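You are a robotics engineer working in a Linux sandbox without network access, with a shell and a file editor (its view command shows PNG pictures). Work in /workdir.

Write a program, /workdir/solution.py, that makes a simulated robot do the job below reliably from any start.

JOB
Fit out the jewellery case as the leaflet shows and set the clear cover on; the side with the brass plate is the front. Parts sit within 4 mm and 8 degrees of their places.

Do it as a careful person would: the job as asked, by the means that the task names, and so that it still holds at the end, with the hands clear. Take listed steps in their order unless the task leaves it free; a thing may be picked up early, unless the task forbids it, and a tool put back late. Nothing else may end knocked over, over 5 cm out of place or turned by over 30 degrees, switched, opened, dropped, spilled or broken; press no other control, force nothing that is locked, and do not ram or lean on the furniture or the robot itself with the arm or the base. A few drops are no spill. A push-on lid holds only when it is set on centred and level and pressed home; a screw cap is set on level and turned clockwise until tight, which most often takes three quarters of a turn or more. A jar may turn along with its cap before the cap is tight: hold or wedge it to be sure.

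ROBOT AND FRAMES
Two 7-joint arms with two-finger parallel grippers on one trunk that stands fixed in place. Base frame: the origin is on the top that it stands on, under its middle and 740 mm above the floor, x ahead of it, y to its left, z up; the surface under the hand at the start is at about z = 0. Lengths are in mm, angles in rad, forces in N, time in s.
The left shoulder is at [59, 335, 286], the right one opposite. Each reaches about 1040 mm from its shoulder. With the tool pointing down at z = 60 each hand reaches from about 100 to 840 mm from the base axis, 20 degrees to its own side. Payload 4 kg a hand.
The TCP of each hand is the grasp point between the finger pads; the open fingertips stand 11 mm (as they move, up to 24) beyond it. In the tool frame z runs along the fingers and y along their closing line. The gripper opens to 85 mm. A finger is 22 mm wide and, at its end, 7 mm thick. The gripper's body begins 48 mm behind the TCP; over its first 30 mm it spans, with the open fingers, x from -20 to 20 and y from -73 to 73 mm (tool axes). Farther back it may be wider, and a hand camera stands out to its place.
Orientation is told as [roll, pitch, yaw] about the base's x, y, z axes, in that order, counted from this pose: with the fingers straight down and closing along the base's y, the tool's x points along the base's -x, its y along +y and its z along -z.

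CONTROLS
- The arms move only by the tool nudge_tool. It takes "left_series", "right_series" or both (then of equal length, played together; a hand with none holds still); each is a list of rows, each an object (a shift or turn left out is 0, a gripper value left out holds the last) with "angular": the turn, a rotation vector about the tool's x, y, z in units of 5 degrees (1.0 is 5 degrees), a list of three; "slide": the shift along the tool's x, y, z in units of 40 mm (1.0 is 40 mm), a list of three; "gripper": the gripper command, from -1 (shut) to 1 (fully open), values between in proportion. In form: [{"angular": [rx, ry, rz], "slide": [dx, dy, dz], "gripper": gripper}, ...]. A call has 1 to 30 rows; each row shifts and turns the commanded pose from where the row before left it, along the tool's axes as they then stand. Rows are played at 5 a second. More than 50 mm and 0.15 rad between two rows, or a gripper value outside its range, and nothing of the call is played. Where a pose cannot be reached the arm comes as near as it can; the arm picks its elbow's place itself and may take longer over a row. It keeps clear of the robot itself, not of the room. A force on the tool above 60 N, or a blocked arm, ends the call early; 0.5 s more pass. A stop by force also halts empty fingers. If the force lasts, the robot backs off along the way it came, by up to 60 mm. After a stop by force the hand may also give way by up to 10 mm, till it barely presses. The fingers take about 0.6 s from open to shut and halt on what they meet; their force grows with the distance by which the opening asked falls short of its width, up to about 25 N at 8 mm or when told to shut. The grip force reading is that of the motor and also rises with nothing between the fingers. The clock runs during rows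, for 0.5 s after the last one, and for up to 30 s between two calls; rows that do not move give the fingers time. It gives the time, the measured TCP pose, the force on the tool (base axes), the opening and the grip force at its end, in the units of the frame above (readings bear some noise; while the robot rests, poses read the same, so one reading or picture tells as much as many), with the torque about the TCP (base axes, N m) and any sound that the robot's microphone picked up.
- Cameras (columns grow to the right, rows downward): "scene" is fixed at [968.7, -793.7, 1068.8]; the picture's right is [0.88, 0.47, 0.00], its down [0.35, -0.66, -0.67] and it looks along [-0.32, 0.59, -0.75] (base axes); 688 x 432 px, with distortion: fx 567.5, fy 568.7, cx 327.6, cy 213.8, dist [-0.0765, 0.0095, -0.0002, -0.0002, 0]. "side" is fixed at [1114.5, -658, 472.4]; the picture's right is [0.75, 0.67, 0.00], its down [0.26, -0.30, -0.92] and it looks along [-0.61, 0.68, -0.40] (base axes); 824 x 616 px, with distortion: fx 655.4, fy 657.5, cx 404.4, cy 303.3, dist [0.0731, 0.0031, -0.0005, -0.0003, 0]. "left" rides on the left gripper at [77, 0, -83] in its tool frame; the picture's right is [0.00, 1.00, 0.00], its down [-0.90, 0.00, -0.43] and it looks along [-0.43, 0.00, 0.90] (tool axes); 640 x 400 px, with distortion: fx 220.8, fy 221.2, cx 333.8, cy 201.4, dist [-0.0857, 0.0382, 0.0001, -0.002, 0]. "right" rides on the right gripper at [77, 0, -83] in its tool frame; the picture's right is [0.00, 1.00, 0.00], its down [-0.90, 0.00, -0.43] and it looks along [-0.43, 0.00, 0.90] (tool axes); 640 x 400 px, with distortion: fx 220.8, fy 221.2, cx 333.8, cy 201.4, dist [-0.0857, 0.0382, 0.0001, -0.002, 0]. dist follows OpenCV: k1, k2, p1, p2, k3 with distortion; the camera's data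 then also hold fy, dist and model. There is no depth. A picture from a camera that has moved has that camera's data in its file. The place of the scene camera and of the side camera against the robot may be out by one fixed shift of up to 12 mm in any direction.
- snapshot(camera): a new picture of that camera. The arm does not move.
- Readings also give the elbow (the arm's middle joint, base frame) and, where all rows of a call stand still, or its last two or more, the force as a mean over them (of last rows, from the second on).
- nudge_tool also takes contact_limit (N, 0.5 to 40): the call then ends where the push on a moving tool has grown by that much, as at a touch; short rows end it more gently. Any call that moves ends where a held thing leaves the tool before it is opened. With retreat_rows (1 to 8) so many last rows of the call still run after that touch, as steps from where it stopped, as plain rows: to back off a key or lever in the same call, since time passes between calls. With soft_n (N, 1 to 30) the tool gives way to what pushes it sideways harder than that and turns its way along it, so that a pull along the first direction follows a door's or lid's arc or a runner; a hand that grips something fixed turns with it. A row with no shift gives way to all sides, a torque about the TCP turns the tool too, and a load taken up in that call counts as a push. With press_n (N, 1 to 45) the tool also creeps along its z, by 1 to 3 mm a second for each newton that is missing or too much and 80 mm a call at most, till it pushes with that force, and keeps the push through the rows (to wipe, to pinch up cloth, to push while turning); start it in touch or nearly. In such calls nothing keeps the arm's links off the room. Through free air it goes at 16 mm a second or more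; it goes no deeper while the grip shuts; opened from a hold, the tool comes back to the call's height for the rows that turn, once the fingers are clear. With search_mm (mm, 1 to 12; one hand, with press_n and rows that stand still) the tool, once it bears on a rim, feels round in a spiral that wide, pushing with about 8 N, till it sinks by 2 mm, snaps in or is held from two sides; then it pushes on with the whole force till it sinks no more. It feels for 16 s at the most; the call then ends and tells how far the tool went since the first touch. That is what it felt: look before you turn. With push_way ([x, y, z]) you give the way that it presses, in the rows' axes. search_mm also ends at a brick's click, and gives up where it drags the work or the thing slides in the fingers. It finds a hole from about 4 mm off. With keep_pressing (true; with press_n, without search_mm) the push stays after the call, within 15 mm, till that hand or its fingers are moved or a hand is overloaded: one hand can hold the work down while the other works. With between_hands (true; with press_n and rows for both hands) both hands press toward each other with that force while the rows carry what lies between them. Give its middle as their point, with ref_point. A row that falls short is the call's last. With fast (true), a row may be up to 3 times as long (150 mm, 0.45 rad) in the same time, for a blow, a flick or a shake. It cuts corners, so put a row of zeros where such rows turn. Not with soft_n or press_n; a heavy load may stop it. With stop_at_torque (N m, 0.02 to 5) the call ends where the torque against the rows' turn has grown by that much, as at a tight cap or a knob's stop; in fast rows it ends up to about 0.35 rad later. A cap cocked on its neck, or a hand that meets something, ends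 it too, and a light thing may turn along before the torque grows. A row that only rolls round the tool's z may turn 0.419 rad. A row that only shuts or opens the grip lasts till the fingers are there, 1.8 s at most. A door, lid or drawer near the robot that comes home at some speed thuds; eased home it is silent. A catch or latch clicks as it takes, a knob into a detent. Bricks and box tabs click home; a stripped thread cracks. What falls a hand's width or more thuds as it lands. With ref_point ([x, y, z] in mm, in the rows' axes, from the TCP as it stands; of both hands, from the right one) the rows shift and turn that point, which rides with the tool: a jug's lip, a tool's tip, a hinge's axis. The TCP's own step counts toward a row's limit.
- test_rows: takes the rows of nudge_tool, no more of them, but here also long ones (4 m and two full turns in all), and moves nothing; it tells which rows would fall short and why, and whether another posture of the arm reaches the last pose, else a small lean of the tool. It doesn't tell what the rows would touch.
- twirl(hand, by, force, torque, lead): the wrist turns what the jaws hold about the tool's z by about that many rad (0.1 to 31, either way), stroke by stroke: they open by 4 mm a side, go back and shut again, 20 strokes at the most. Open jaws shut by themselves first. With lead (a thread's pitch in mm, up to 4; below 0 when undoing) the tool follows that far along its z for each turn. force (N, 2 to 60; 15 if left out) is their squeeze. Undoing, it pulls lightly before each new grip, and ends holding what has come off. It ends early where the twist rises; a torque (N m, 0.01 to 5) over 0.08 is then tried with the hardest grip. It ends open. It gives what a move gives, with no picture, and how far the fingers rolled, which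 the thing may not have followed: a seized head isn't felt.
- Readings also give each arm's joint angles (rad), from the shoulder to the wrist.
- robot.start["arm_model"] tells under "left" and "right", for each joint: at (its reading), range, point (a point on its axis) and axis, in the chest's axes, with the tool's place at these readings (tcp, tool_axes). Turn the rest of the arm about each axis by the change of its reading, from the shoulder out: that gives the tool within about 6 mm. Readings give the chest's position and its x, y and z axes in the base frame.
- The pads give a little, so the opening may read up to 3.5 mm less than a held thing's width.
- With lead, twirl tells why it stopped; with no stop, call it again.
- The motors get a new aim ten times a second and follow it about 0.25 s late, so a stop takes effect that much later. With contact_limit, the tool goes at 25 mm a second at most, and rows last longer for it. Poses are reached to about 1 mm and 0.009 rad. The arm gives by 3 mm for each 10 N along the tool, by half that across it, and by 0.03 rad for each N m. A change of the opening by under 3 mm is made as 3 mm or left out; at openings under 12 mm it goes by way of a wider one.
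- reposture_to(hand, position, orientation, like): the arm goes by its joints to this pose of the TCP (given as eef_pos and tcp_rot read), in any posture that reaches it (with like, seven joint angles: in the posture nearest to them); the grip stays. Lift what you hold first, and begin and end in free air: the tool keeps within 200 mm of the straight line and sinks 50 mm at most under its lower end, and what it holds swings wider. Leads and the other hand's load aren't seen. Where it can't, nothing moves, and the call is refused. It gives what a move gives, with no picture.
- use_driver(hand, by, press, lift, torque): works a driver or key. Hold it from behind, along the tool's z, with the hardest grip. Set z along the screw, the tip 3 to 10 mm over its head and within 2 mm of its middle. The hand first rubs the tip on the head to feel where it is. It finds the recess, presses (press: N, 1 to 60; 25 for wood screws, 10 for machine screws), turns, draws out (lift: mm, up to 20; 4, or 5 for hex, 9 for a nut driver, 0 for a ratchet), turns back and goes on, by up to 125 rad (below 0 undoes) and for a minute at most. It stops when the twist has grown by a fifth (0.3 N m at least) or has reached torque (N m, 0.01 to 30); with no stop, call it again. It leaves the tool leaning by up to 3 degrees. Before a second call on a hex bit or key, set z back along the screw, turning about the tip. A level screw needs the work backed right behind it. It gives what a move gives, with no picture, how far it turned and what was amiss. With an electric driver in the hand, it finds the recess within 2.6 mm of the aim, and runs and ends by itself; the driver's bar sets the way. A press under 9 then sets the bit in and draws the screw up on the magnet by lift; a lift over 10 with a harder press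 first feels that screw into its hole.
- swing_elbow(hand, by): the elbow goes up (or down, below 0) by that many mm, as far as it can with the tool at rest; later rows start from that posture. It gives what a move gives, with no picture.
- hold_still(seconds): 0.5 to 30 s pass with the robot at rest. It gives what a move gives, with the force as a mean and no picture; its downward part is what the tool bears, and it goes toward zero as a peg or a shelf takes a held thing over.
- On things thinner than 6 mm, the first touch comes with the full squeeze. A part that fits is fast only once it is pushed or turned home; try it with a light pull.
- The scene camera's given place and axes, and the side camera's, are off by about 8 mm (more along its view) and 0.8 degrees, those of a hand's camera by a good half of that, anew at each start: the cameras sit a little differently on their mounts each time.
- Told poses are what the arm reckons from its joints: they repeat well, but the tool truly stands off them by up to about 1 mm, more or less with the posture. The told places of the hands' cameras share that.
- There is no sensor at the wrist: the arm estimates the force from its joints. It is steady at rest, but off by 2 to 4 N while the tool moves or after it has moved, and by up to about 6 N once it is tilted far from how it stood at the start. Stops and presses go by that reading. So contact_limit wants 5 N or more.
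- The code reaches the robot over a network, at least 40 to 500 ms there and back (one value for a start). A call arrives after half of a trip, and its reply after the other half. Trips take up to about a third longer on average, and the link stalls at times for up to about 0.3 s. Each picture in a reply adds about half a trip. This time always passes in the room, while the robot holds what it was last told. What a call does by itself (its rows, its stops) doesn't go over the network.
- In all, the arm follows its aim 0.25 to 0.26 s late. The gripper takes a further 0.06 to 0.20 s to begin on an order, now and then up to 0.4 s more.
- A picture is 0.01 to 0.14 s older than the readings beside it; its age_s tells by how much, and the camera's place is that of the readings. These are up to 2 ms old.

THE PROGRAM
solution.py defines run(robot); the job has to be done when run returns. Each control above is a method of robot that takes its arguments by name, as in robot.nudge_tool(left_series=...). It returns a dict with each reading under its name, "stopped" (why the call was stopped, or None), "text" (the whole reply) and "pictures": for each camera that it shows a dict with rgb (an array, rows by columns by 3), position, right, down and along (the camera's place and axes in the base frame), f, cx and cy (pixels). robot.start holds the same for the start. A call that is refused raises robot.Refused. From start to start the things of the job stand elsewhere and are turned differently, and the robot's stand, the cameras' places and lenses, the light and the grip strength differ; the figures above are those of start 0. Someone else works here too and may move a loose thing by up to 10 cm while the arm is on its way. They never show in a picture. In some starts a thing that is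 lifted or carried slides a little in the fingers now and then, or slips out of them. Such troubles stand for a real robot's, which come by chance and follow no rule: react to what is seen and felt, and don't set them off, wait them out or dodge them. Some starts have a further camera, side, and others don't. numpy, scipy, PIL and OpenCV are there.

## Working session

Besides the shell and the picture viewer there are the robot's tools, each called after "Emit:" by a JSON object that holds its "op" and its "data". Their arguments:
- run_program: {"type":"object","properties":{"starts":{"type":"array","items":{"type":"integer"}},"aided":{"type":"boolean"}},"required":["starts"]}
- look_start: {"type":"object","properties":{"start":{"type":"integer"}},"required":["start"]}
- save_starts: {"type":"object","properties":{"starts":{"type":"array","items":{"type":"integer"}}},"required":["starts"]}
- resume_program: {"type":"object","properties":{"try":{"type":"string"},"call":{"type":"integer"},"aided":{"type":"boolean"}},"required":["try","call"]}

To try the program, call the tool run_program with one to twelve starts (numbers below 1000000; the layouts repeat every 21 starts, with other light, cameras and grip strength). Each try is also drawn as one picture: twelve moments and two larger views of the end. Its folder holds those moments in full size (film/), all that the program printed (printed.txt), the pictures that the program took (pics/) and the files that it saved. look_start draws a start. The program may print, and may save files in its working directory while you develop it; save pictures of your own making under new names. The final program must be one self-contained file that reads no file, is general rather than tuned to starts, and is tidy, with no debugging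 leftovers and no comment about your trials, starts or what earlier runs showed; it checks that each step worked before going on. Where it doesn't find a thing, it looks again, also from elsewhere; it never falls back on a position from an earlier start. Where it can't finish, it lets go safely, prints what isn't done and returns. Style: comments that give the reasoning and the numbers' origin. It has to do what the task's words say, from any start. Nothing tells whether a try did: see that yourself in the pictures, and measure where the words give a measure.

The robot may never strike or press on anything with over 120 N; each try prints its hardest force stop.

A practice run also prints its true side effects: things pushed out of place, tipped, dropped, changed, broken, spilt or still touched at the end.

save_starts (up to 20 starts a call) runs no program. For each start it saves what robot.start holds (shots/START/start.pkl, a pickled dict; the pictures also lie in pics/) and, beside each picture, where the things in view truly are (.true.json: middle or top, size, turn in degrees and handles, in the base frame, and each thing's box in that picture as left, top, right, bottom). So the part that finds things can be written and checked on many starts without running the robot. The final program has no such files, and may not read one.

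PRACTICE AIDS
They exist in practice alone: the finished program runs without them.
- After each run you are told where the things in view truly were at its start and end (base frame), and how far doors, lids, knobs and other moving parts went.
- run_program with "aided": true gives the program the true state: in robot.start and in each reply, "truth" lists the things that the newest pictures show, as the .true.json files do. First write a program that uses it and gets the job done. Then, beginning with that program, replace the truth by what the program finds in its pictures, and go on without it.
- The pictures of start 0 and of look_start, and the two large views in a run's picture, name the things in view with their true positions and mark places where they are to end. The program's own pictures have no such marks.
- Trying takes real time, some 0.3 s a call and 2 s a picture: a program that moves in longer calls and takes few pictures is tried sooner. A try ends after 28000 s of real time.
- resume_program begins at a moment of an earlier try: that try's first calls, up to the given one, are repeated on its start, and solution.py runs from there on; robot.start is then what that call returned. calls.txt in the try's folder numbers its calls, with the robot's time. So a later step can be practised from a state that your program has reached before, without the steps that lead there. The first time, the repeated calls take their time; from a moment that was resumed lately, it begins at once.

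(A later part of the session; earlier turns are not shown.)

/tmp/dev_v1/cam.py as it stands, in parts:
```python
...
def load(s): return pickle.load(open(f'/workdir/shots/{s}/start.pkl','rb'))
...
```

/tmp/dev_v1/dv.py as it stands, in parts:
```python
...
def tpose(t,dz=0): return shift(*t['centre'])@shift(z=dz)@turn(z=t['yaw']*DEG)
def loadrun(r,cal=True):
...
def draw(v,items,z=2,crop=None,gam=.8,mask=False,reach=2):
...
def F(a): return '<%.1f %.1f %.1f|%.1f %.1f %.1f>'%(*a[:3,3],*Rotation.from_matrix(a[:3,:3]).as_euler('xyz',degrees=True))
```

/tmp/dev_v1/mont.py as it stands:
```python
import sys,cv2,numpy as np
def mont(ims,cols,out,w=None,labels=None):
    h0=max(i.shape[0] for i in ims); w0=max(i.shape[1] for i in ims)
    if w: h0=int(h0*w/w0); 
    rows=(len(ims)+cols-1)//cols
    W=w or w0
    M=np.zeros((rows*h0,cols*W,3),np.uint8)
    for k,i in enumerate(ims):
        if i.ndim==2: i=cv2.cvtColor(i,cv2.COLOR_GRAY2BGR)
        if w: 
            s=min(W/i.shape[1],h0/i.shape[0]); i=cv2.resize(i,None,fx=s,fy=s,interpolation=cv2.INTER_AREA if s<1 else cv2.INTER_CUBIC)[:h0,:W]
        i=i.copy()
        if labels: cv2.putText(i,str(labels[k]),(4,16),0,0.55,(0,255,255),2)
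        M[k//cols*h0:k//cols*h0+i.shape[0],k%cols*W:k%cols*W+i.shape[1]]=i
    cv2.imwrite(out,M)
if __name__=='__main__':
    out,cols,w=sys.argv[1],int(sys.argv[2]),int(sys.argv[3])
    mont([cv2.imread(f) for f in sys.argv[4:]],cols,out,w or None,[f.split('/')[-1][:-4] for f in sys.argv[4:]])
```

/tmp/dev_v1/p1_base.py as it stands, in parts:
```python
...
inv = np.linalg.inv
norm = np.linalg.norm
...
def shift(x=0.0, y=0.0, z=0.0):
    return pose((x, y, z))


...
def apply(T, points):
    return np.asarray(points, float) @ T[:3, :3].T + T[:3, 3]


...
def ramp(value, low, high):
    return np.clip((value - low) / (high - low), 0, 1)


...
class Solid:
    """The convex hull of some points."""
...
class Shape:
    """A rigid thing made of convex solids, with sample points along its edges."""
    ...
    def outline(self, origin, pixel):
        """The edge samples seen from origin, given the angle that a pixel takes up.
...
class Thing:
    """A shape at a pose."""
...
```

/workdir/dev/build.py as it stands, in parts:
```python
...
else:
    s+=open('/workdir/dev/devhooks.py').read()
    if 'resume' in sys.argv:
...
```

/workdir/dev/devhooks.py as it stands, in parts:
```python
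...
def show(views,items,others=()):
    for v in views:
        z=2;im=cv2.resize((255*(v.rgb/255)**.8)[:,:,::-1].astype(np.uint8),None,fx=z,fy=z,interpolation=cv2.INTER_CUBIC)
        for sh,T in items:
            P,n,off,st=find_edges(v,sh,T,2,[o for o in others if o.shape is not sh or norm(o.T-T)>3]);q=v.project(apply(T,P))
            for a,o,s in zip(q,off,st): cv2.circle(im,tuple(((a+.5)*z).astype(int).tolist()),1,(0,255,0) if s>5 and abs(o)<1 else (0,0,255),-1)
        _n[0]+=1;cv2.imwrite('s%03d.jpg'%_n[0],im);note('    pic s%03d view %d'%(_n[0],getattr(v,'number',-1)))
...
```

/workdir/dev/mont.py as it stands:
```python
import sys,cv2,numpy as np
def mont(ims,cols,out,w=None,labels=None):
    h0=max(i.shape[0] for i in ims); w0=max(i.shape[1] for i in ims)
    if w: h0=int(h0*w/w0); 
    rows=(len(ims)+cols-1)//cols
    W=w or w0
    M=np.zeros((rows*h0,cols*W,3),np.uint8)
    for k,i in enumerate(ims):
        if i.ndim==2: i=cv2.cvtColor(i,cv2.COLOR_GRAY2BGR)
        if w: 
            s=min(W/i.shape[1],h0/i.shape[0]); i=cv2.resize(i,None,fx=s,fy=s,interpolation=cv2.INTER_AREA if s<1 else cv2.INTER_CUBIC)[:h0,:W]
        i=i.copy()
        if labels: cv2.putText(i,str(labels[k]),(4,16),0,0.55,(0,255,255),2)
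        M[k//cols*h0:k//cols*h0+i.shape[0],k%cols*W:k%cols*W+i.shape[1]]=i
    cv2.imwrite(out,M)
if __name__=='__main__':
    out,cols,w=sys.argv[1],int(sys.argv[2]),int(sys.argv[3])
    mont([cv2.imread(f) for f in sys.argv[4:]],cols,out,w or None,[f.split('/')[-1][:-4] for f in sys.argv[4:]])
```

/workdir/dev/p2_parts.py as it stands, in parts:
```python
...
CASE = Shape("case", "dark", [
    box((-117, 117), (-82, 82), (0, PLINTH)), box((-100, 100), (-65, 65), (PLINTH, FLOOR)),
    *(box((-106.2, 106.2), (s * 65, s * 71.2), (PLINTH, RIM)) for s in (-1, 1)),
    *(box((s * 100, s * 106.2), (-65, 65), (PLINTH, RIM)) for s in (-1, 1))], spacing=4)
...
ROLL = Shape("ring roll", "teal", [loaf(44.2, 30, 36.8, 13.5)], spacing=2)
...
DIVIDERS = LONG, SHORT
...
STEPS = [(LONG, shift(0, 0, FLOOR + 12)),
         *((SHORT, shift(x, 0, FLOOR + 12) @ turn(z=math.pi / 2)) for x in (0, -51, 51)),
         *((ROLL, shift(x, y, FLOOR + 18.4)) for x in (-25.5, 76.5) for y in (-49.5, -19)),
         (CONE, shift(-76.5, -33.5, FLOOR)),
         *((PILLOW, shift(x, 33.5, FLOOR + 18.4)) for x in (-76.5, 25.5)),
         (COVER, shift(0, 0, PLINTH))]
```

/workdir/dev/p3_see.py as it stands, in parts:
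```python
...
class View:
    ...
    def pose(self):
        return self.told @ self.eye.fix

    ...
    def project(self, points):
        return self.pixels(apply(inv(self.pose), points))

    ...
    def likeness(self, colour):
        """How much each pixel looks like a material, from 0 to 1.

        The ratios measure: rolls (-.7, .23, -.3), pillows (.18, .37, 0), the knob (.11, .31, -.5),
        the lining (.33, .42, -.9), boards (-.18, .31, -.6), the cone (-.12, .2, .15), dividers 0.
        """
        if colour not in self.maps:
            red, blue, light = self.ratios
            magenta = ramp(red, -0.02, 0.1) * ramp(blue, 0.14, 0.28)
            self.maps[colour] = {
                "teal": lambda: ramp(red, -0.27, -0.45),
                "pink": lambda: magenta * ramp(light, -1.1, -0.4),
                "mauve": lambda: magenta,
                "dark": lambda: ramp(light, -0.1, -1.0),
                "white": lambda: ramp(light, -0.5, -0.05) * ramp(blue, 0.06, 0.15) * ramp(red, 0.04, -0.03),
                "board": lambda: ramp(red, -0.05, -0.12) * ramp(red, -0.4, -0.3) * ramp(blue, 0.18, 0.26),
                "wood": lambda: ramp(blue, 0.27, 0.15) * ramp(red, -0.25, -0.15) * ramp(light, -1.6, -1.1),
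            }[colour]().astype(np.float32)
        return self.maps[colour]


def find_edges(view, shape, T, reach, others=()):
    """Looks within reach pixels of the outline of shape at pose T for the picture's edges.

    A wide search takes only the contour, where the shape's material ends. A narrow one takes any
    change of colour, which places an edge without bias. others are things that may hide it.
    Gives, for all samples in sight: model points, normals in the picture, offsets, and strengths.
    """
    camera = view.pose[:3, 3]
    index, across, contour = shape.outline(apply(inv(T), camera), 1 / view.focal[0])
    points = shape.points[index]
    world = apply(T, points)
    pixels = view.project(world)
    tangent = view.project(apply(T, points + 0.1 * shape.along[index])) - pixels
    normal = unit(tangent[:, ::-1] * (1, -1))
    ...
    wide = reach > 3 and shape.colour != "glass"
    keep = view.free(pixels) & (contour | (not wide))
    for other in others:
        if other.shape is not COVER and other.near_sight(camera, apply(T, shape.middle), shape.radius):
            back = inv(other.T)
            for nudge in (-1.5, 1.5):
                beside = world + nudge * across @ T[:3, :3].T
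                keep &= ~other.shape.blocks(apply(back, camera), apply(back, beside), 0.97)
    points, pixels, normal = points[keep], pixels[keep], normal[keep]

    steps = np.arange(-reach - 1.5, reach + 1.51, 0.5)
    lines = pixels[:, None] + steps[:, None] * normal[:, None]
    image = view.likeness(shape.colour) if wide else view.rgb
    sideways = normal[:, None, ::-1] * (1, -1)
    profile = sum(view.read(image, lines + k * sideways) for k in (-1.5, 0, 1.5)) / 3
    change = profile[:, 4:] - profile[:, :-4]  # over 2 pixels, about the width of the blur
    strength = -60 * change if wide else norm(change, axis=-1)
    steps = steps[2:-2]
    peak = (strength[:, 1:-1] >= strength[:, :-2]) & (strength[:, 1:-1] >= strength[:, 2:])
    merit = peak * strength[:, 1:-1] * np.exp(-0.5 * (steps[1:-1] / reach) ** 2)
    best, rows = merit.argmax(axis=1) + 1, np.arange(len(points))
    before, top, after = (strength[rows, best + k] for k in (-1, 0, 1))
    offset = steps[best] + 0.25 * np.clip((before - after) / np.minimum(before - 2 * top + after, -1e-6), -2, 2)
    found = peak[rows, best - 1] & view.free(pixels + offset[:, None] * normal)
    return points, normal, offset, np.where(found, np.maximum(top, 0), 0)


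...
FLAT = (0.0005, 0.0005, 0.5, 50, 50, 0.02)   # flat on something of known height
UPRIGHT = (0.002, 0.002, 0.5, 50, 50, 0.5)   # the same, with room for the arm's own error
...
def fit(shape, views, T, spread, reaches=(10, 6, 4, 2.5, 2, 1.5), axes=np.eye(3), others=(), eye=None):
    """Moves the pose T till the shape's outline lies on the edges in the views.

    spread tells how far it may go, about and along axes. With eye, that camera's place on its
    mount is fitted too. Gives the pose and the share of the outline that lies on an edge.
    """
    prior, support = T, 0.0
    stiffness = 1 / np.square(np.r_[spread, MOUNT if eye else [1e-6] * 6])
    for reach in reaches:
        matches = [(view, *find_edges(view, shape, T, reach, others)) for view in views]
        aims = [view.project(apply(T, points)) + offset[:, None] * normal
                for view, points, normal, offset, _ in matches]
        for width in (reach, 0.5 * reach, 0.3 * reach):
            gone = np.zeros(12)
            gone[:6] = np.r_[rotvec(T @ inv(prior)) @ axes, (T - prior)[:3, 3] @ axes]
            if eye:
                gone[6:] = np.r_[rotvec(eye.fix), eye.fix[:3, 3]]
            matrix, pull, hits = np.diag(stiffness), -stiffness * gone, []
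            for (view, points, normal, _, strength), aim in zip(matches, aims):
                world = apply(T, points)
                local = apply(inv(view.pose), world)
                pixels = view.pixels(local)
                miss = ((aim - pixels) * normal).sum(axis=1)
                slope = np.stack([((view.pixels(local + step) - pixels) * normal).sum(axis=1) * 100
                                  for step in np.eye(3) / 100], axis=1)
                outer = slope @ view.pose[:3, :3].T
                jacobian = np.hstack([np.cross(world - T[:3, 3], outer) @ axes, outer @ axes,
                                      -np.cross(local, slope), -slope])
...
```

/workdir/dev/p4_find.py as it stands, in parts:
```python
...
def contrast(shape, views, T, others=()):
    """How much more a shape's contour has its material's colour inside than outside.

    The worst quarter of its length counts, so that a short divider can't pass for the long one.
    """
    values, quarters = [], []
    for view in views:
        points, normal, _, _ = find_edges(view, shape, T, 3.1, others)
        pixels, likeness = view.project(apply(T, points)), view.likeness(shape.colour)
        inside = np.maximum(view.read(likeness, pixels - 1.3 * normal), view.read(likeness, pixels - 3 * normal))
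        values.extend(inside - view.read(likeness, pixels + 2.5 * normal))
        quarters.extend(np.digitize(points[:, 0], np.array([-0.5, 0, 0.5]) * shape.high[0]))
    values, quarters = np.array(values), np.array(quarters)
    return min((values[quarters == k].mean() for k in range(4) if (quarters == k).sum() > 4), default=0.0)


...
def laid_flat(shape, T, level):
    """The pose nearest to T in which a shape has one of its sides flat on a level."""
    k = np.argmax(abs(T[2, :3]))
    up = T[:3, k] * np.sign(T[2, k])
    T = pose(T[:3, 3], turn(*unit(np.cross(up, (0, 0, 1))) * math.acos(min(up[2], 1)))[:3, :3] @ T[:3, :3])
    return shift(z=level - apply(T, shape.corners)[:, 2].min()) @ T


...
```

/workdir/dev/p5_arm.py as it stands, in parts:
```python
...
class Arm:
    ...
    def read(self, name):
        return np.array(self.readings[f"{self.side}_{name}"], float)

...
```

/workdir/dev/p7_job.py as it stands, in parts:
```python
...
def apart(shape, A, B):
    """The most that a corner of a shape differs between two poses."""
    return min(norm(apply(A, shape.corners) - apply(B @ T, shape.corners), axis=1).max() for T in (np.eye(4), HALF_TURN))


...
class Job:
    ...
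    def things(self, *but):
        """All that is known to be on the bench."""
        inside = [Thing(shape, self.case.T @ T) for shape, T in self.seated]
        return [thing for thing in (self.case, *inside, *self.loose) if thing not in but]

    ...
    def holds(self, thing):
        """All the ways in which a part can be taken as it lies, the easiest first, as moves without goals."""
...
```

Emit:
{"op": "resume_program", "data": {"try": "012_start3", "call": 75, "aided": true}}

```text
start 3: the program ran to its end; ended at 179 s after 1 calls; force stops 0; side effects: case cross0 is still touched; picture: runs/013_start3/film.png
truly, at the start (base frame, mm): jewellery case middle [544.0, 178.0, 19.0], turned -84.0 degrees; long divider middle [445.0, 465.0, 18.0], turned 90.0 degrees; short divider middle [595.0, 380.0, 18.0], turned 180.0 degrees; short divider middle [595.0, 430.0, 18.0], turned 180.0 degrees; short divider middle [595.0, 480.0, 18.0], turned 180.0 degrees; ring roll middle [605.0, -183.0, 25.0], turned -82.0 degrees; ring roll middle [734.0, -128.0, 15.0], turned 72.0 degrees; ring roll middle [681.0, -48.0, 25.0], turned -97.0 degrees; ring roll middle [678.0, 24.0, 25.0], turned -75.0 degrees; watch pillow middle [630.0, 533.0, 25.0], turned -56.0 degrees; watch pillow middle [550.0, 550.0, 25.0], turned 90.0 degrees; ring cone middle [595.0, -85.0, 30.0], turned 180.0 degrees; case cover middle [482.0, -85.0, 47.0], turned 90.0 degrees; cover board middle [550.0, -85.0, 3.0], turned 90.0 degrees; divider rack middle [550.0, 465.0, 8.0], turned 90.0 degrees; case leaflet middle [284.0, 238.0, 133.0], turned 91.0 degrees
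truly, at the end (base frame, mm): jewellery case middle [544.0, 178.0, 19.0], turned -84.0 degrees; long divider middle [544.0, 178.0, 24.0], turned -84.0 degrees; short divider middle [544.0, 177.0, 24.0], turned -174.0 degrees; short divider middle [595.0, 430.0, 18.0], turned -180.0 degrees; short divider middle [595.0, 480.0, 18.0], turned -180.0 degrees; ring roll middle [605.0, -183.0, 25.0], turned -82.0 degrees; ring roll middle [734.0, -128.0, 15.0], turned 72.0 degrees; ring roll middle [681.0, -48.0, 25.0], turned -97.0 degrees; ring roll middle [678.0, 24.0, 25.0], turned -75.0 degrees; watch pillow middle [630.0, 533.0, 25.0], turned -56.0 degrees; watch pillow middle [550.0, 550.0, 25.0], turned 90.0 degrees; ring cone middle [595.0, -85.0, 30.0], turned 180.0 degrees; case cover middle [482.0, -85.0, 47.0], turned 90.0 degrees; pink card box right front ear middle [512.0, 201.0, -188.0], turned to -0.0 degrees (shut 90.0, open 0.0); case leaflet middle [284.0, 238.0, 133.0], turned 91.0 degrees; cover board middle [550.0, -85.0, 3.0], turned 90.0 degrees
truly, parts that move: pink card box right back ear turns from 90 (shut) to 0 (open) degrees: 0 at the start, 0 to 0 on the way, 0 at the end; pink card box right front ear turns from 90 (shut) to 0 (open) degrees: -0 at the start, -0 to -0 on the way, -0 at the end; pink card box right side turns from 90 (shut) to 0 (open) degrees: 0 at the start, 0 to 0 on the way, 0 at the end
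<524.3 175.5 57.6|179.9 0.2 6.3>
<524.6 175.2 47.0|-179.8 -0.2 5.9> nger_gap: 3.9
left_grasp_force: 29.7
left_joint angles: [0.621, 0.78, 0.478, 1.703, -0.475, 0.773, -0.021]
left_elbow: [306.1, 161.0, 583.1]
right_eef_pos: [398.6, -539.7, 321.0]
right_tcp_rot: [0.0, 0.002, -3.142]
right_ft_force: [1.8, 1.5, 0.3]
right_mean force: [1.8, 1.48, 0.15]
right_moment: [-0.15, 0.02, -0.09]
right_finger_gap: 85.1
right_grasp_force: 0.0
right_joint angles: [-0.037, 0.239, 0.672, 1.583, -0.152, 1.37, 0.724]
right_elbow: [163.2, -341.0, 693.9]
left joints allow a turn about the tool's z of: [4.363, -3.491]
the left tool went since the first touch: [0.1, -0.3, -0.1]
chest position: [-0.1, 0.1, 285.9]
chest axes: [[1.0, 0.0, 0.0001], [0.0, 1.0, 0.0], [-0.0001, 0.0, 1.0]] [3.2 4.2 8.3]
```

```bash
cd /workdir/dev; cat >> dv.py <<'E'
def true(*a): return ''
_SH={s.name:s for s,_ in STEPS}
def fakejob(run,call):
    st=pickle.load(open(f'/workdir/runs/{run}/ck.pkl','rb'))[call]
    class R: start=st['start']
    job=Job(R);job.case=Thing(CASE,st['case']);job.back=st['back'];job.loose=[Thing(_SH[n],T) for n,T in st['loose']];job.seated=[(_SH[n],T) for n,T in st['seated']]
    return job
E
cat > t18.py <<'E'
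exec(open('/workdir/dev/dv.py').read())
job=fakejob('012_start3',253)
th=[t for t in job.loose if t.shape is ROLL][0];print(F(th.T))
H=list(job.holds(th))
for c,m in H: print(round(c,1),m.arm.side,m.opening,F(th.T@m.grip.T),F(m.grip.T))
E
python3 t18.py
```

```text
<604.0 0.1 21.1|90.1 0.0 90.1>
0.1 right 62.2 <604.0 0.1 36.2|180.0 0.1 0.1> <0.0 15.1 -0.0|90.0 -90.0 0.0>
0.1 left 62.2 <604.0 0.1 36.2|180.0 0.1 0.1> <0.0 15.1 -0.0|90.0 -90.0 0.0>
1.1 right 62.2 <604.0 0.1 46.7|180.0 0.1 0.1> <0.0 25.6 -0.0|90.0 -90.0 0.0>
1.1 left 62.2 <604.0 0.1 46.7|180.0 0.1 0.1> <0.0 25.6 -0.0|90.0 -90.0 0.0>
1.4 right 62.2 <601.4 0.1 36.2|180.0 -9.9 0.1> <0.0 15.1 -2.7|0.0 -80.0 90.0>
1.4 left 62.2 <601.4 0.1 36.2|180.0 -9.9 0.1> <0.0 15.1 -2.7|0.0 -80.0 90.0>
2.2 left 62.2 <606.7 0.1 36.2|180.0 10.1 0.1> <0.0 15.1 2.7|180.0 -80.0 -90.0>
2.2 right 62.2 <606.7 0.1 36.2|180.0 10.1 0.1> <0.0 15.1 2.7|180.0 -80.0 -90.0>
2.4 right 62.2 <599.5 0.1 46.6|180.0 -9.9 0.1> <0.0 25.5 -4.5|0.0 -80.0 90.0>
2.4 left 62.2 <599.5 0.1 46.6|180.0 -9.9 0.1> <0.0 25.5 -4.5|0.0 -80.0 90.0>
2.6 right 62.2 <598.5 0.1 36.2|180.0 -19.9 0.1> <0.0 15.1 -5.5|0.0 -70.0 90.0>
2.6 left 62.2 <598.5 0.1 36.2|180.0 -19.9 0.1> <0.0 15.1 -5.5|0.0 -70.0 90.0>
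3.3 left 62.2 <608.5 0.1 46.6|180.0 10.1 0.1> <0.0 25.5 4.5|180.0 -80.0 -90.0>
3.3 right 62.2 <608.5 0.1 46.6|180.0 10.1 0.1> <0.0 25.5 4.5|180.0 -80.0 -90.0>
3.4 left 54.8 <604.0 0.1 47.7|179.9 -0.0 -89.9> <0.0 26.6 0.0|-90.0 0.0 -180.0>
3.4 right 54.8 <604.0 0.1 47.7|-179.9 0.0 90.1> <0.0 26.6 0.0|90.0 0.0 0.0>
3.6 right 62.2 <594.9 0.0 46.1|180.0 -19.9 0.1> <0.0 25.0 -9.1|0.0 -70.0 90.0>
3.6 left 62.2 <594.9 0.0 46.1|180.0 -19.9 0.1> <0.0 25.0 -9.1|0.0 -70.0 90.0>
4.7 left 54.8 <604.0 4.7 47.5|179.9 -10.0 -89.9> <4.7 26.4 0.0|-90.0 0.0 170.0>
4.7 right 54.8 <604.0 -4.6 47.5|-179.9 -10.0 90.1> <-4.7 26.4 0.0|90.0 0.0 10.0>
5.1 left 54.8 <604.0 -4.6 47.5|179.9 10.0 -89.9> <-4.7 26.4 0.0|-90.0 0.0 -170.0>
5.1 right 54.8 <604.0 4.7 47.5|-179.9 10.0 90.1> <4.7 26.4 0.0|90.0 0.0 -10.0>
5.9 left 54.8 <604.0 9.5 47.0|179.9 -20.0 -89.8> <9.4 25.9 0.0|-90.0 0.0 160.0>
7.2 right 54.8 <604.0 9.5 47.0|-179.9 20.0 90.2> <9.4 25.9 0.0|90.0 0.0 -20.0>
7.2 left 54.8 <604.0 14.5 46.2|179.9 -30.0 -89.8> <14.5 25.1 0.0|-90.0 0.0 150.0>
8.4 left 54.8 <604.0 20.1 45.0|179.9 -40.0 -89.8> <20.1 23.9 0.0|-90.0 0.0 140.0><sys>:0: UserWarning: Gimbal lock detected. Setting third angle to zero since it is not possible to uniquely determine all angles.
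```

```bash
cd /workdir; python3 - <<'E'
def sub(f,a,b,n=1):
    s=open(f).read(); assert s.count(a)>=1,(f,a); open(f,'w').write(s.replace(a,b) if n==0 else s.replace(a,b,n))
sub('dev/p3_see.py','''                "pink": lambda: magenta * ramp(light, -1.1, -0.4),
                "mauve": lambda: magenta,
                "dark": lambda: ramp(light, -0.1, -1.0),
''','''                "pink": lambda: magenta * (0.6 + 0.4 * ramp(light, -1.1, -0.4)),
                "mauve": lambda: magenta,
                "dark": lambda: np.max([ramp(light, -0.1, -1.0), magenta, self.likeness("teal")], axis=0),
''')
s=open('dev/p3_see.py').read()
s=s.replace('''    Gives, for all samples in sight: model points, normals in the picture, offsets, and strengths.''','''    Gives, for all samples in sight: their indices, normals in the picture, offsets, and strengths.''')
s=s.replace("    points, pixels, normal = points[keep], pixels[keep], normal[keep]\n","    index, pixels, normal = index[keep], pixels[keep], normal[keep]\n")
s=s.replace("np.arange(len(points))\n    before","np.arange(len(index))\n    before").replace("    return points, normal, offset, np.where(found","    return index, normal, offset, np.where(found")
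s=s.replace('''        aims = [view.project(apply(T, points)) + offset[:, None] * normal
                for view, points, normal, offset, _ in matches]''','''        aims = [view.project(apply(T, shape.points[index])) + offset[:, None] * normal
                for view, index, normal, offset, _ in matches]''')
s=s.replace('''            for (view, points, normal, _, strength), aim in zip(matches, aims):
                world = apply(T, points)''','''            for (view, index, normal, _, strength), aim in zip(matches, aims):
                world = apply(T, shape.points[index])''')
s+='''

def least_support(shape, views, T, others=()):
    """The share of an outline that lies on edges, in the worst view and of its worst direction.

    A fit that has slid along one set of edges, or suits one view alone, comes out low.
    """
    shares = []
    for view in views:
        index, _, offset, strength = find_edges(view, shape, T, 1.5, others)
        hits, way = (strength > 5) & (abs(offset) < 1.2), np.argmax(abs(shape.along[index]), axis=1)
        shares += [hits[way == k].mean() for k in (0, 1) if (way == k).sum() >= 20]
    return min(shares, default=0.0)
'''
open('dev/p3_see.py','w').write(s)
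sub('dev/p4_find.py','''        points, normal, _, _ = find_edges(view, shape, T, 3.1, others)
        pixels, likeness = view.project(apply(T, points)), view.likeness(shape.colour)''','''        index, normal, _, _ = find_edges(view, shape, T, 3.1, others)
        points = shape.points[index]
        pixels, likeness = view.project(apply(T, points)), view.likeness(shape.colour)''')
sub('dev/devhooks.py',"q=v.project(apply(T,P))","q=v.project(apply(T,sh.points[P]))")
sub('dev/dv.py',"q=v.project(apply(T,P))","q=v.project(apply(T,sh.points[P]))")
E
cat > dev/t19.py <<'E'
# support stats for true and displaced case/part poses in hover & check views
exec(open('/workdir/dev/dv.py').read())
import random
for run in sys.argv[1:]:
    V,eyes,truth=loadrun(run);L=open(f'/workdir/runs/{run}/log.txt').read().splitlines()
    ck=pickle.load(open(f'/workdir/runs/{run}/ck.pkl','rb'));calls=sorted(ck)
    for i,l in enumerate(L):
        if '  check' in l:
            c=int(l.split()[0])
            if c not in ck: continue
            job=fakejob(run,c);vs=[V[int(L[i+k].split()[-1])] for k in (1,2)];sh,seat=job.seated[-1];oth=job.things(job.case)
            good=least_support(CASE,vs,job.case.T,oth);bad=[]
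            for d in ((15,0),(-25,0),(51,0),(0,15),(0,-25)):
                T,s=fit(CASE,vs[:1],job.case.T@shift(*d),UPRIGHT,(8,5,3,2,1.5),others=oth)
                if norm((T-job.case.T)[:3,3])>3: bad.append('%.2f/%.2f'%(s,least_support(CASE,vs[:1],T,oth)))
            job.seated.pop();o=job.things();T0=job.case.T@seat
            T,s=fit(sh,vs,T0,FLAT,(3,2,1.5),others=o);ps=least_support(sh,vs,T,o);pb=[]
            for dz in (-4,-8,-12):
                T2,s2=fit(sh,vs,shift(z=dz)@T0,FLAT,(3,2,1.5),others=o);pb.append('%.2f/%.2f'%(s2,least_support(sh,vs,T2,o)))
            print(sh.name[:7],'case %.2f'%good,bad,'| part %.2f/%.2f'%(s,ps),'%.1f'%apart(sh,T,T0),pb)
E
cd dev; python3 t19.py 012_start2 012_start3; python3 t16.py 009_start1 009_start3 009_start12 | grep -E "pillow|cone|roll| t "
```

```text
long di case 0.75 ['0.58/0.39', '0.49/0.18', '0.49/0.20', '0.52/0.30', '0.41/0.17'] | part 0.91/0.92 0.9 ['0.46/0.12', '0.63/0.67', '0.64/0.73']
short d case 0.89 ['0.61/0.33', '0.60/0.30', '0.44/0.07', '0.36/0.25', '0.14/0.10'] | part 0.99/0.99 0.6 ['0.40/0.06', '0.41/0.34', '0.83/0.83']
short d case 0.84 ['0.48/0.01', '0.61/0.33', '0.54/0.25', '0.59/0.44', '0.40/0.15'] | part 0.92/0.95 0.6 ['0.53/0.36', '0.47/0.39', '0.78/0.79']
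short d case 0.85 ['0.58/0.23', '0.50/0.11', '0.52/0.30', '0.34/0.26', '0.42/0.36'] | part 0.97/0.95 0.5 ['0.00/0.02', '0.71/0.39', '0.61/0.61']
ring ro case 0.79 ['0.64/0.41', '0.63/0.33', '0.46/0.30', '0.54/0.41', '0.46/0.38'] | part 0.83/0.96 1.1 ['0.48/0.11', '0.52/0.25', '0.44/0.36']
ring ro case 0.81 ['0.62/0.37', '0.60/0.23', '0.50/0.37', '0.43/0.23', '0.46/0.38'] | part 0.66/0.73 0.8 ['0.54/0.39', '0.60/0.43', '0.36/0.21']
ring ro case 0.55 ['0.60/0.48', '0.51/0.32', '0.57/0.44', '0.51/0.46'] | part 0.84/0.86 0.8 ['0.66/0.50', '0.58/0.50', '0.50/0.45']
ring ro case 0.88 ['0.62/0.44', '0.53/0.10', '0.55/0.33', '0.44/0.30', '0.40/0.34'] | part 0.75/0.00 1.4 ['0.73/0.54', '0.68/0.50', '0.43/0.00']
ring co case 0.74 ['0.71/0.48', '0.70/0.63', '0.67/0.47', '0.46/0.39', '0.40/0.38'] | part 0.88/0.68 1.1 ['0.69/0.45', '0.48/0.33', '0.42/0.48']
long di case 0.95 ['0.74/0.63', '0.59/0.35', '0.61/0.44', '0.57/0.43', '0.53/0.39'] | part 0.95/0.97 0.6 ['0.66/0.56', '0.63/0.37', '0.83/0.83']
short d case 0.86 ['0.67/0.49', '0.65/0.43', '0.57/0.44', '0.59/0.45', '0.56/0.42'] | part 0.98/0.97 0.6 ['0.54/0.34', '0.61/0.25', '0.89/0.82']
short d case 0.85 ['0.58/0.40', '0.64/0.50', '0.57/0.43', '0.59/0.52', '0.59/0.51'] | part 0.95/0.95 0.4 ['0.77/0.87', '0.54/0.08', '0.79/0.84']
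short d case 0.88 ['0.61/0.35', '0.61/0.46', '0.64/0.53', '0.57/0.47', '0.51/0.39'] | part 0.95/0.93 0.5 ['0.55/0.52', '0.53/0.24', '0.82/0.74']
ring ro case 0.89 ['0.65/0.38', '0.54/0.24', '0.57/0.39', '0.66/0.44', '0.43/0.39'] | part 0.82/0.70 0.7 ['0.65/0.50', '0.45/0.29', '0.29/0.09']
ring ro case 0.89 ['0.70/0.54', '0.60/0.40', '0.58/0.48', '0.59/0.43', '0.56/0.45'] | part 0.86/0.93 1.1 ['0.75/0.61', '0.43/0.18', '0.60/0.55']
ring ro case 0.81 ['0.55/0.26', '0.55/0.19', '0.52/0.34', '0.69/0.42', '0.42/0.21'] | part 0.92/0.98 1.5 ['0.65/0.43', '0.46/0.11', '0.38/0.27']
start1 ring roll 4 / 4 (-0 -1 -1|1 0/0) (-1 -1 -1|-0 0/0) (-1 -1 -1|-1 0/0) (-1 -1 -1|-0 0/0)
start1 watch pillow 2 / 2 (-0 2 -3|1 4/0) (-1 1 -2|0 10/10)
start1 ring cone 1 / 1 (-1 -1 -1|0 0/0)
  t 15
start3 ring roll 4 / 4 (-0 -0 -1|-0 0/0) (-0 -1 -1|-0 0/0) (-0 1 -1|-1 0/0) (-0 0 0|0 90/90)
start3 watch pillow 2 / 2 (1 -1 -1|1 0/0) (0 -1 -1|-0 0/0)
start3 ring cone 1 / 1 (-1 0 -1|-0 0/0)
  t 20
start12 ring roll 4 / 4 (-0 -0 -0|0 90/90) (0 0 2|-0 1/0) (0 1 -1|0 0/0) (0 0 -1|0 0/0)
start12 watch pillow 2 / 2 (-1 -0 -1|-0 0/0) (-1 0 -3|0 1/0)
start12 ring cone 1 / 1 (0 1 -1|-0 0/0)
  t 20
```

```bash
cd /workdir/dev; cat > t19.py <<'E'
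exec(open('/workdir/dev/dv.py').read())
def ls(shape,views,T,others,thr,only_contour):
    sh=[]
    for view in views:
        index,_,offset,strength=find_edges(view,shape,T,1.5,others)
        hits=(strength>thr)&(abs(offset)<1.2);way=np.argmax(abs(shape.along[index]),axis=1)
        ok=np.ones(len(index),bool)
        if only_contour:
            i2,_,c=shape.outline(apply(inv(T),view.pose[:3,3]),1/view.focal[0]);ok=np.isin(index,i2[c])
        sh+=[hits[ok&(way==k)].mean() for k in (0,1) if (ok&(way==k)).sum()>=15]
    return min(sh,default=0)
G={};B={}
for run in sys.argv[1:]:
    V,eyes,truth=loadrun(run);L=open(f'/workdir/runs/{run}/log.txt').read().splitlines()
    ck=pickle.load(open(f'/workdir/runs/{run}/ck.pkl','rb'));calls=sorted(ck)
    for i,l in enumerate(L):
        if '  check' in l:
            c=int(l.split()[0])
            if c not in ck: continue
            job=fakejob(run,c);vs=[V[int(L[i+k].split()[-1])] for k in (1,2)];sh,seat=job.seated[-1];oth=job.things(job.case)
            cases=[(G,[v],fit(CASE,[v],job.case.T,UPRIGHT,(8,5,3,2,1.5),others=oth)[0]) for v in vs]
            for d in ((15,0),(-25,0),(51,0),(0,15),(0,-25)):
                T,s=fit(CASE,vs[:1],job.case.T@shift(*d),UPRIGHT,(8,5,3,2,1.5),others=oth)
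                if norm((T-job.case.T)[:3,3])>3: cases.append((B,vs[:1],T))
            for D,v,T in cases:
                for thr in (10,20,30):
                    for oc in (0,1): D.setdefault((thr,oc),[]).append(ls(CASE,v,T,oth,thr,oc))
            job.seated.pop();o=job.things();T0=job.case.T@seat;pb=[]
            for dz in (0,-4,-10,4,10):
                T2,s2=fit(sh,vs,shift(z=dz)@T0,FLAT,(3,2,1.5),others=o);pb.append('%.2f/%.2f'%(s2,min(contrast(sh,[v],T2,o) for v in vs)))
            print(sh.name[:7],pb)
for k in G: print(k,'good',np.sort(G[k])[:5],'bad',np.sort(B[k])[-5:])
E
python3 t19.py 012_start2 012_start3
```

```text
long di ['0.91/0.35', '0.46/0.12', '0.78/-0.08', '0.55/0.38', '0.63/0.14']
short d ['0.99/0.77', '0.40/-0.00', '0.88/-0.00', '0.55/0.68', '0.70/0.07']
short d ['0.92/0.57', '0.53/0.12', '0.73/-0.01', '0.53/0.59', '0.62/0.11']
short d ['0.97/0.56', '0.00/0.08', '0.85/-0.04', '0.49/0.59', '0.63/0.12']
ring ro ['0.83/0.52', '0.48/0.51', '0.43/0.00', '0.71/0.51', '0.47/0.00']
ring ro ['0.66/0.63', '0.54/0.44', '0.59/0.31', '0.65/0.00', '0.40/0.00']
ring ro ['0.84/0.66', '0.66/0.65', '0.54/0.28', '0.52/0.32', '0.39/0.00']
ring ro ['0.75/0.55', '0.73/0.26', '0.42/0.16', '0.69/0.20', '0.46/0.00']
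ring co ['0.88/0.00', '0.69/0.00', '0.44/0.00', '0.79/0.00', '0.43/0.00']
long di ['0.95/0.68', '0.66/0.53', '0.78/0.00', '0.55/0.67', '0.71/0.09']
short d ['0.98/0.75', '0.54/0.00', '0.89/0.10', '0.61/0.69', '0.74/0.02']
short d ['0.95/0.67', '0.77/0.31', '0.66/0.03', '0.64/0.57', '0.74/0.08']
short d ['0.95/0.54', '0.55/0.01', '0.76/0.07', '0.51/0.56', '0.72/0.14']
ring ro ['0.82/0.56', '0.65/0.37', '0.38/0.00', '0.71/0.38', '0.53/0.06']
ring ro ['0.86/0.00', '0.75/0.26', '0.57/0.00', '0.74/-0.03', '0.62/-0.02']
ring ro ['0.92/0.61', '0.65/0.53', '0.42/0.00', '0.72/0.52', '0.51/0.17']
(10, 0) good [0.47 0.53 0.67 0.67 0.8 ] bad [0.38 0.41 0.41 0.45 0.47]
(10, 1) good [0.71 0.8  0.82 0.84 0.89] bad [0.58 0.62 0.62 0.69 0.76]
(20, 0) good [0.29 0.43 0.51 0.58 0.59] bad [0.29 0.32 0.32 0.37 0.38]
(20, 1) good [0.49 0.6  0.61 0.72 0.72] bad [0.52 0.53 0.57 0.57 0.58]
(30, 0) good [0.2  0.34 0.35 0.39 0.46] bad [0.27 0.27 0.31 0.32 0.34]
(30, 1) good [0.44 0.51 0.54 0.55 0.57] bad [0.45 0.47 0.5  0.5  0.51]
```

```bash
cd /workdir/dev; cat >> p2_parts.py <<'E'


@functools.lru_cache(None)
def case_with(dividers):
    """The case and its first so many dividers as one shape: their bright edges are the clearest."""
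    solids = [Solid(apply(seat, solid.points)) for shape, seat in STEPS[:dividers] for solid in shape.solids]
    return Shape("case", "dark", CASE.solids + solids, spacing=4)
E
cat > t19.py <<'E'
exec(open('/workdir/dev/dv.py').read())
def ls(shape,views,T,others,thr,tol):
    sh=[]
    for view in views:
        index,_,offset,strength=find_edges(view,shape,T,1.5,others)
        hits=(strength>thr)&(abs(offset)<tol);way=np.argmax(abs(shape.along[index]),axis=1)
        sh+=[hits[(way==k)].mean() for k in (0,1) if ((way==k)).sum()>=15]
    return min(sh,default=0)
G={};B={};ims=[]
for run in sys.argv[1:]:
    V,eyes,truth=loadrun(run);L=open(f'/workdir/runs/{run}/log.txt').read().splitlines()
    ck=pickle.load(open(f'/workdir/runs/{run}/ck.pkl','rb'));calls=sorted(ck)
    tc=[t for t in truth if t['name']=='jewellery case'][0]
    for i,l in enumerate(L):
        if '  check' in l:
            c=int(l.split()[0])
            if c not in ck: continue
            job=fakejob(run,c);vs=[V[int(L[i+k].split()[-1])] for k in (1,2)];oth=[t for t in job.things(job.case) if t.shape not in DIVIDERS]
            S=case_with(min(4,len(job.seated)));T0=laid_flat(CASE,job.case.T,0)
            cases=[(G,[v],fit(S,[v],T0,UPRIGHT,(8,5,3,2,1.5),others=oth)[0]) for v in vs]
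            old=[fit(CASE,[v],T0,UPRIGHT,(8,5,3,2,1.5),others=job.things(job.case))[0] for v in vs]
            print([F(inv(tpose(tc,-19))@c[2]) for c in cases],[F(inv(tpose(tc,-19))@T) for T in old],['%.2f'%ls(S,c[1],c[2],oth,10,1.2) for c in cases])
            for _,v,T in cases:
                if ls(S,v,T,oth,10,1.2)<0.7: ims.append(draw(v[0],[(S,T)],3,(320,220)))
            for d in ((15,0),(-25,0),(51,0),(0,15),(0,-25)):
                T,s=fit(S,vs[:1],T0@shift(*d),UPRIGHT,(8,5,3,2,1.5),others=oth)
                if norm((T-T0)[:2,3])>3: cases.append((B,vs[:1],T))
            for D,v,T in cases:
                for thr in (10,15):
                    for tol in (0.8,1.2): D.setdefault((thr,tol),[]).append(ls(S,v,T,oth,thr,tol))
for k in G: print(k,'good',np.sort(G[k])[:5],'bad',np.sort(B[k])[-5:])
if ims: mont(ims[:4],2,'/workdir/v/a.png')
print(len(ims))
E
python3 t19.py 012_start2 012_start3
```

```text
['<0.4 1.0 0.4|0.0 -0.0 -0.3>', '<-0.3 1.5 -0.1|-0.1 -0.1 -0.2>'] ['<0.4 1.0 0.4|0.0 -0.0 -0.3>', '<-0.2 1.5 -0.1|-0.1 -0.0 -0.2>'] ['0.89', '0.84']
['<0.8 1.0 0.1|-0.0 -0.0 -0.3>', '<0.8 1.3 0.1|-0.0 -0.1 -0.2>'] ['<0.9 1.0 0.1|-0.0 0.0 -0.3>', '<1.2 0.7 -1.1|0.0 -0.1 -0.2>'] ['0.87', '0.84']
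['<0.5 1.1 0.2|-0.0 -0.1 -0.2>', '<-0.7 1.1 1.0|-0.0 0.0 -0.2>'] ['<0.5 1.1 0.3|-0.0 -0.1 -0.2>', '<-1.9 1.3 1.2|-0.1 -0.2 -0.2>'] ['0.84', '0.69']
['<0.5 1.2 0.1|-0.0 -0.0 -0.3>', '<0.7 0.7 -0.3|-0.0 -0.1 -0.2>'] ['<0.8 1.2 0.2|-0.1 0.1 -0.3>', '<2.2 -0.2 -2.1|0.0 0.0 -0.1>'] ['0.85', '0.86']
['<-1.1 -0.1 0.2|0.1 -0.1 -0.2>', '<-1.0 -0.3 -0.3|0.0 -0.0 -0.1>'] ['<-0.9 -0.1 0.2|0.1 0.0 -0.2>', '<-0.8 -0.3 -0.1|-0.0 0.1 -0.1>'] ['0.78', '0.86']
['<-0.9 0.1 -0.2|0.1 0.0 -0.2>', '<-1.0 0.0 0.3|0.0 0.1 -0.1>'] ['<-1.1 0.2 -0.1|0.0 -0.0 -0.1>', '<-1.0 0.1 0.4|-0.0 0.0 -0.1>'] ['0.81', '0.86']
['<-1.0 -0.4 -0.2|0.0 0.1 -0.1>', '<-1.8 0.9 -0.2|0.0 0.1 -0.2>'] ['<-1.1 -0.3 -0.1|0.0 0.0 -0.2>', '<-1.9 0.9 -0.1|0.0 0.0 -0.2>'] ['0.82', '0.89']
['<-0.9 -0.5 0.1|0.1 0.1 -0.3>', '<-1.6 -0.1 0.2|0.1 0.2 -0.3>'] ['<-0.9 -0.5 0.2|0.0 0.1 -0.3>', '<-1.6 -0.0 0.3|0.0 0.1 -0.3>'] ['0.83', '0.88']
['<-0.9 -0.6 -0.1|0.0 -0.0 -0.3>', '<-0.2 -0.7 -0.6|0.1 -0.1 -0.1>'] ['<-2.2 -0.6 0.0|0.0 -0.0 -0.4>', '<-0.1 -0.8 -0.4|0.0 -0.0 -0.1>'] ['0.79', '0.90']
['<0.5 -0.1 0.3|-0.1 -0.0 0.3>', '<0.4 -0.1 -0.3|-0.1 0.0 0.4>'] ['<0.5 -0.2 0.3|-0.0 -0.0 0.3>', '<0.5 -0.3 -0.3|0.1 0.0 0.4>'] ['0.93', '0.92']
['<0.6 -0.2 -0.1|-0.1 -0.1 0.3>', '<0.5 0.4 -0.8|-0.1 -0.1 0.3>'] ['<0.7 -0.2 -0.0|-0.0 -0.0 0.4>', '<0.6 0.2 -0.8|-0.0 -0.0 0.3>'] ['0.85', '0.93']
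['<0.6 0.1 0.1|0.0 -0.1 0.3>', '<1.1 0.5 -0.5|-0.1 -0.1 0.3>'] ['<0.7 0.0 0.2|0.0 -0.1 0.3>', '<1.2 0.2 -0.5|-0.0 -0.0 0.3>'] ['0.87', '0.93']
['<0.4 0.3 -0.4|-0.1 -0.0 0.3>', '<0.5 0.4 -0.6|-0.1 -0.0 0.2>'] ['<0.4 0.2 -0.4|-0.0 -0.1 0.3>', '<0.4 0.1 -0.4|0.0 -0.1 0.2>'] ['0.88', '0.90']
['<0.1 -0.9 0.3|-0.1 -0.1 0.2>', '<0.0 -0.7 0.1|-0.0 -0.0 0.3>'] ['<0.1 -1.0 0.4|-0.0 -0.1 0.3>', '<0.1 -0.8 0.1|-0.0 0.0 0.3>'] ['0.93', '0.93']
['<0.5 0.1 -0.3|0.0 -0.1 0.4>', '<0.5 -0.1 -0.2|-0.0 -0.1 0.3>'] ['<0.5 0.0 -0.2|0.1 -0.0 0.4>', '<0.6 -0.6 -0.4|-0.0 0.0 0.2>'] ['0.95', '0.89']
['<-0.3 -0.8 -0.4|-0.1 -0.1 0.3>', '<-0.6 -1.0 -0.5|-0.0 -0.0 0.3>'] ['<-0.2 -0.8 -0.4|-0.1 -0.0 0.3>', '<-0.6 -1.0 -0.4|0.0 -0.0 0.3>'] ['0.87', '0.84']
(10, 0.8) good [0.52 0.65 0.71 0.72 0.75] bad [0.31 0.31 0.32 0.38 0.42]
(10, 1.2) good [0.69 0.78 0.79 0.81 0.82] bad [0.32 0.35 0.37 0.43 0.48]
(15, 0.8) good [0.5  0.62 0.63 0.68 0.7 ] bad [0.27 0.28 0.31 0.35 0.36]
(15, 1.2) good [0.65 0.68 0.74 0.74 0.74] bad [0.29 0.31 0.32 0.39 0.41]
1
```

```bash
cd /workdir/dev; cat > t20.py <<'E'
exec(open('/workdir/dev/dv.py').read())
def sup(shape,views,T,others,thr):
    h=np.concatenate([(lambda r:(r[3]>thr)&(abs(r[2])<1))(find_edges(v,shape,T,1.5,others)) for v in views]);return h.sum()/max(len(h),25)
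for run in sys.argv[1:]:
    V,eyes,truth=loadrun(run);L=open(f'/workdir/runs/{run}/log.txt').read().splitlines()
    ck=pickle.load(open(f'/workdir/runs/{run}/ck.pkl','rb'));calls=sorted(ck)
    for i,l in enumerate(L):
        if '  check' in l:
            c=int(l.split()[0])
            if c not in ck: continue
            job=fakejob(run,c);vs=[V[int(L[i+k].split()[-1])] for k in (1,2)];n=len(job.seated)
            if n<4: continue
            out=[]
            nsh,nseat=STEPS[n];o=job.things()
            T,s=fit(nsh,vs,job.case.T@nseat,FLAT,(3,2,1.5),others=o);out.append('EMPTY %s '%nsh.name[-4:]+' '.join('%.2f'%sup(nsh,vs,T,o,t) for t in (5,8,12)))
            sh,seat=job.seated.pop();o=job.things()
            for dz in (0,-10,10):
                T,s=fit(sh,vs,shift(z=dz)@job.case.T@seat,FLAT,(3,2,1.5),others=o);out.append(' '.join('%.2f'%sup(sh,vs,T,o,t) for t in (5,8,12)))
            print(sh.name[-4:],out)
E
python3 t20.py 012_start2 012_start3
```

```text
ider ['EMPTY roll 0.41 0.37 0.31', '0.97 0.96 0.93', '0.82 0.77 0.69', '0.63 0.62 0.61']
roll ['EMPTY roll 0.47 0.47 0.47', '0.83 0.83 0.83', '0.44 0.41 0.40', '0.43 0.39 0.39']
roll ['EMPTY roll 0.41 0.37 0.30', '0.72 0.72 0.72', '0.59 0.58 0.48', '0.38 0.37 0.35']
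roll ['EMPTY roll 0.54 0.52 0.49', '0.83 0.83 0.83', '0.52 0.50 0.44', '0.40 0.38 0.36']
roll ['EMPTY cone 0.37 0.29 0.23', '0.75 0.75 0.74', '0.45 0.43 0.31', '0.48 0.47 0.45']
cone ['EMPTY llow 0.41 0.41 0.40', '0.87 0.86 0.85', '0.39 0.30 0.25', '0.46 0.36 0.22']
ider ['EMPTY roll 0.39 0.33 0.27', '0.95 0.92 0.90', '0.75 0.71 0.68', '0.72 0.66 0.62']
roll ['EMPTY roll 0.54 0.51 0.45', '0.82 0.79 0.70', '0.36 0.34 0.33', '0.53 0.49 0.46']
roll ['EMPTY roll 0.47 0.36 0.30', '0.87 0.86 0.86', '0.48 0.40 0.36', '0.64 0.63 0.60']
roll ['EMPTY roll 0.59 0.56 0.52', '0.92 0.92 0.83', '0.42 0.37 0.30', '0.51 0.49 0.45']
```

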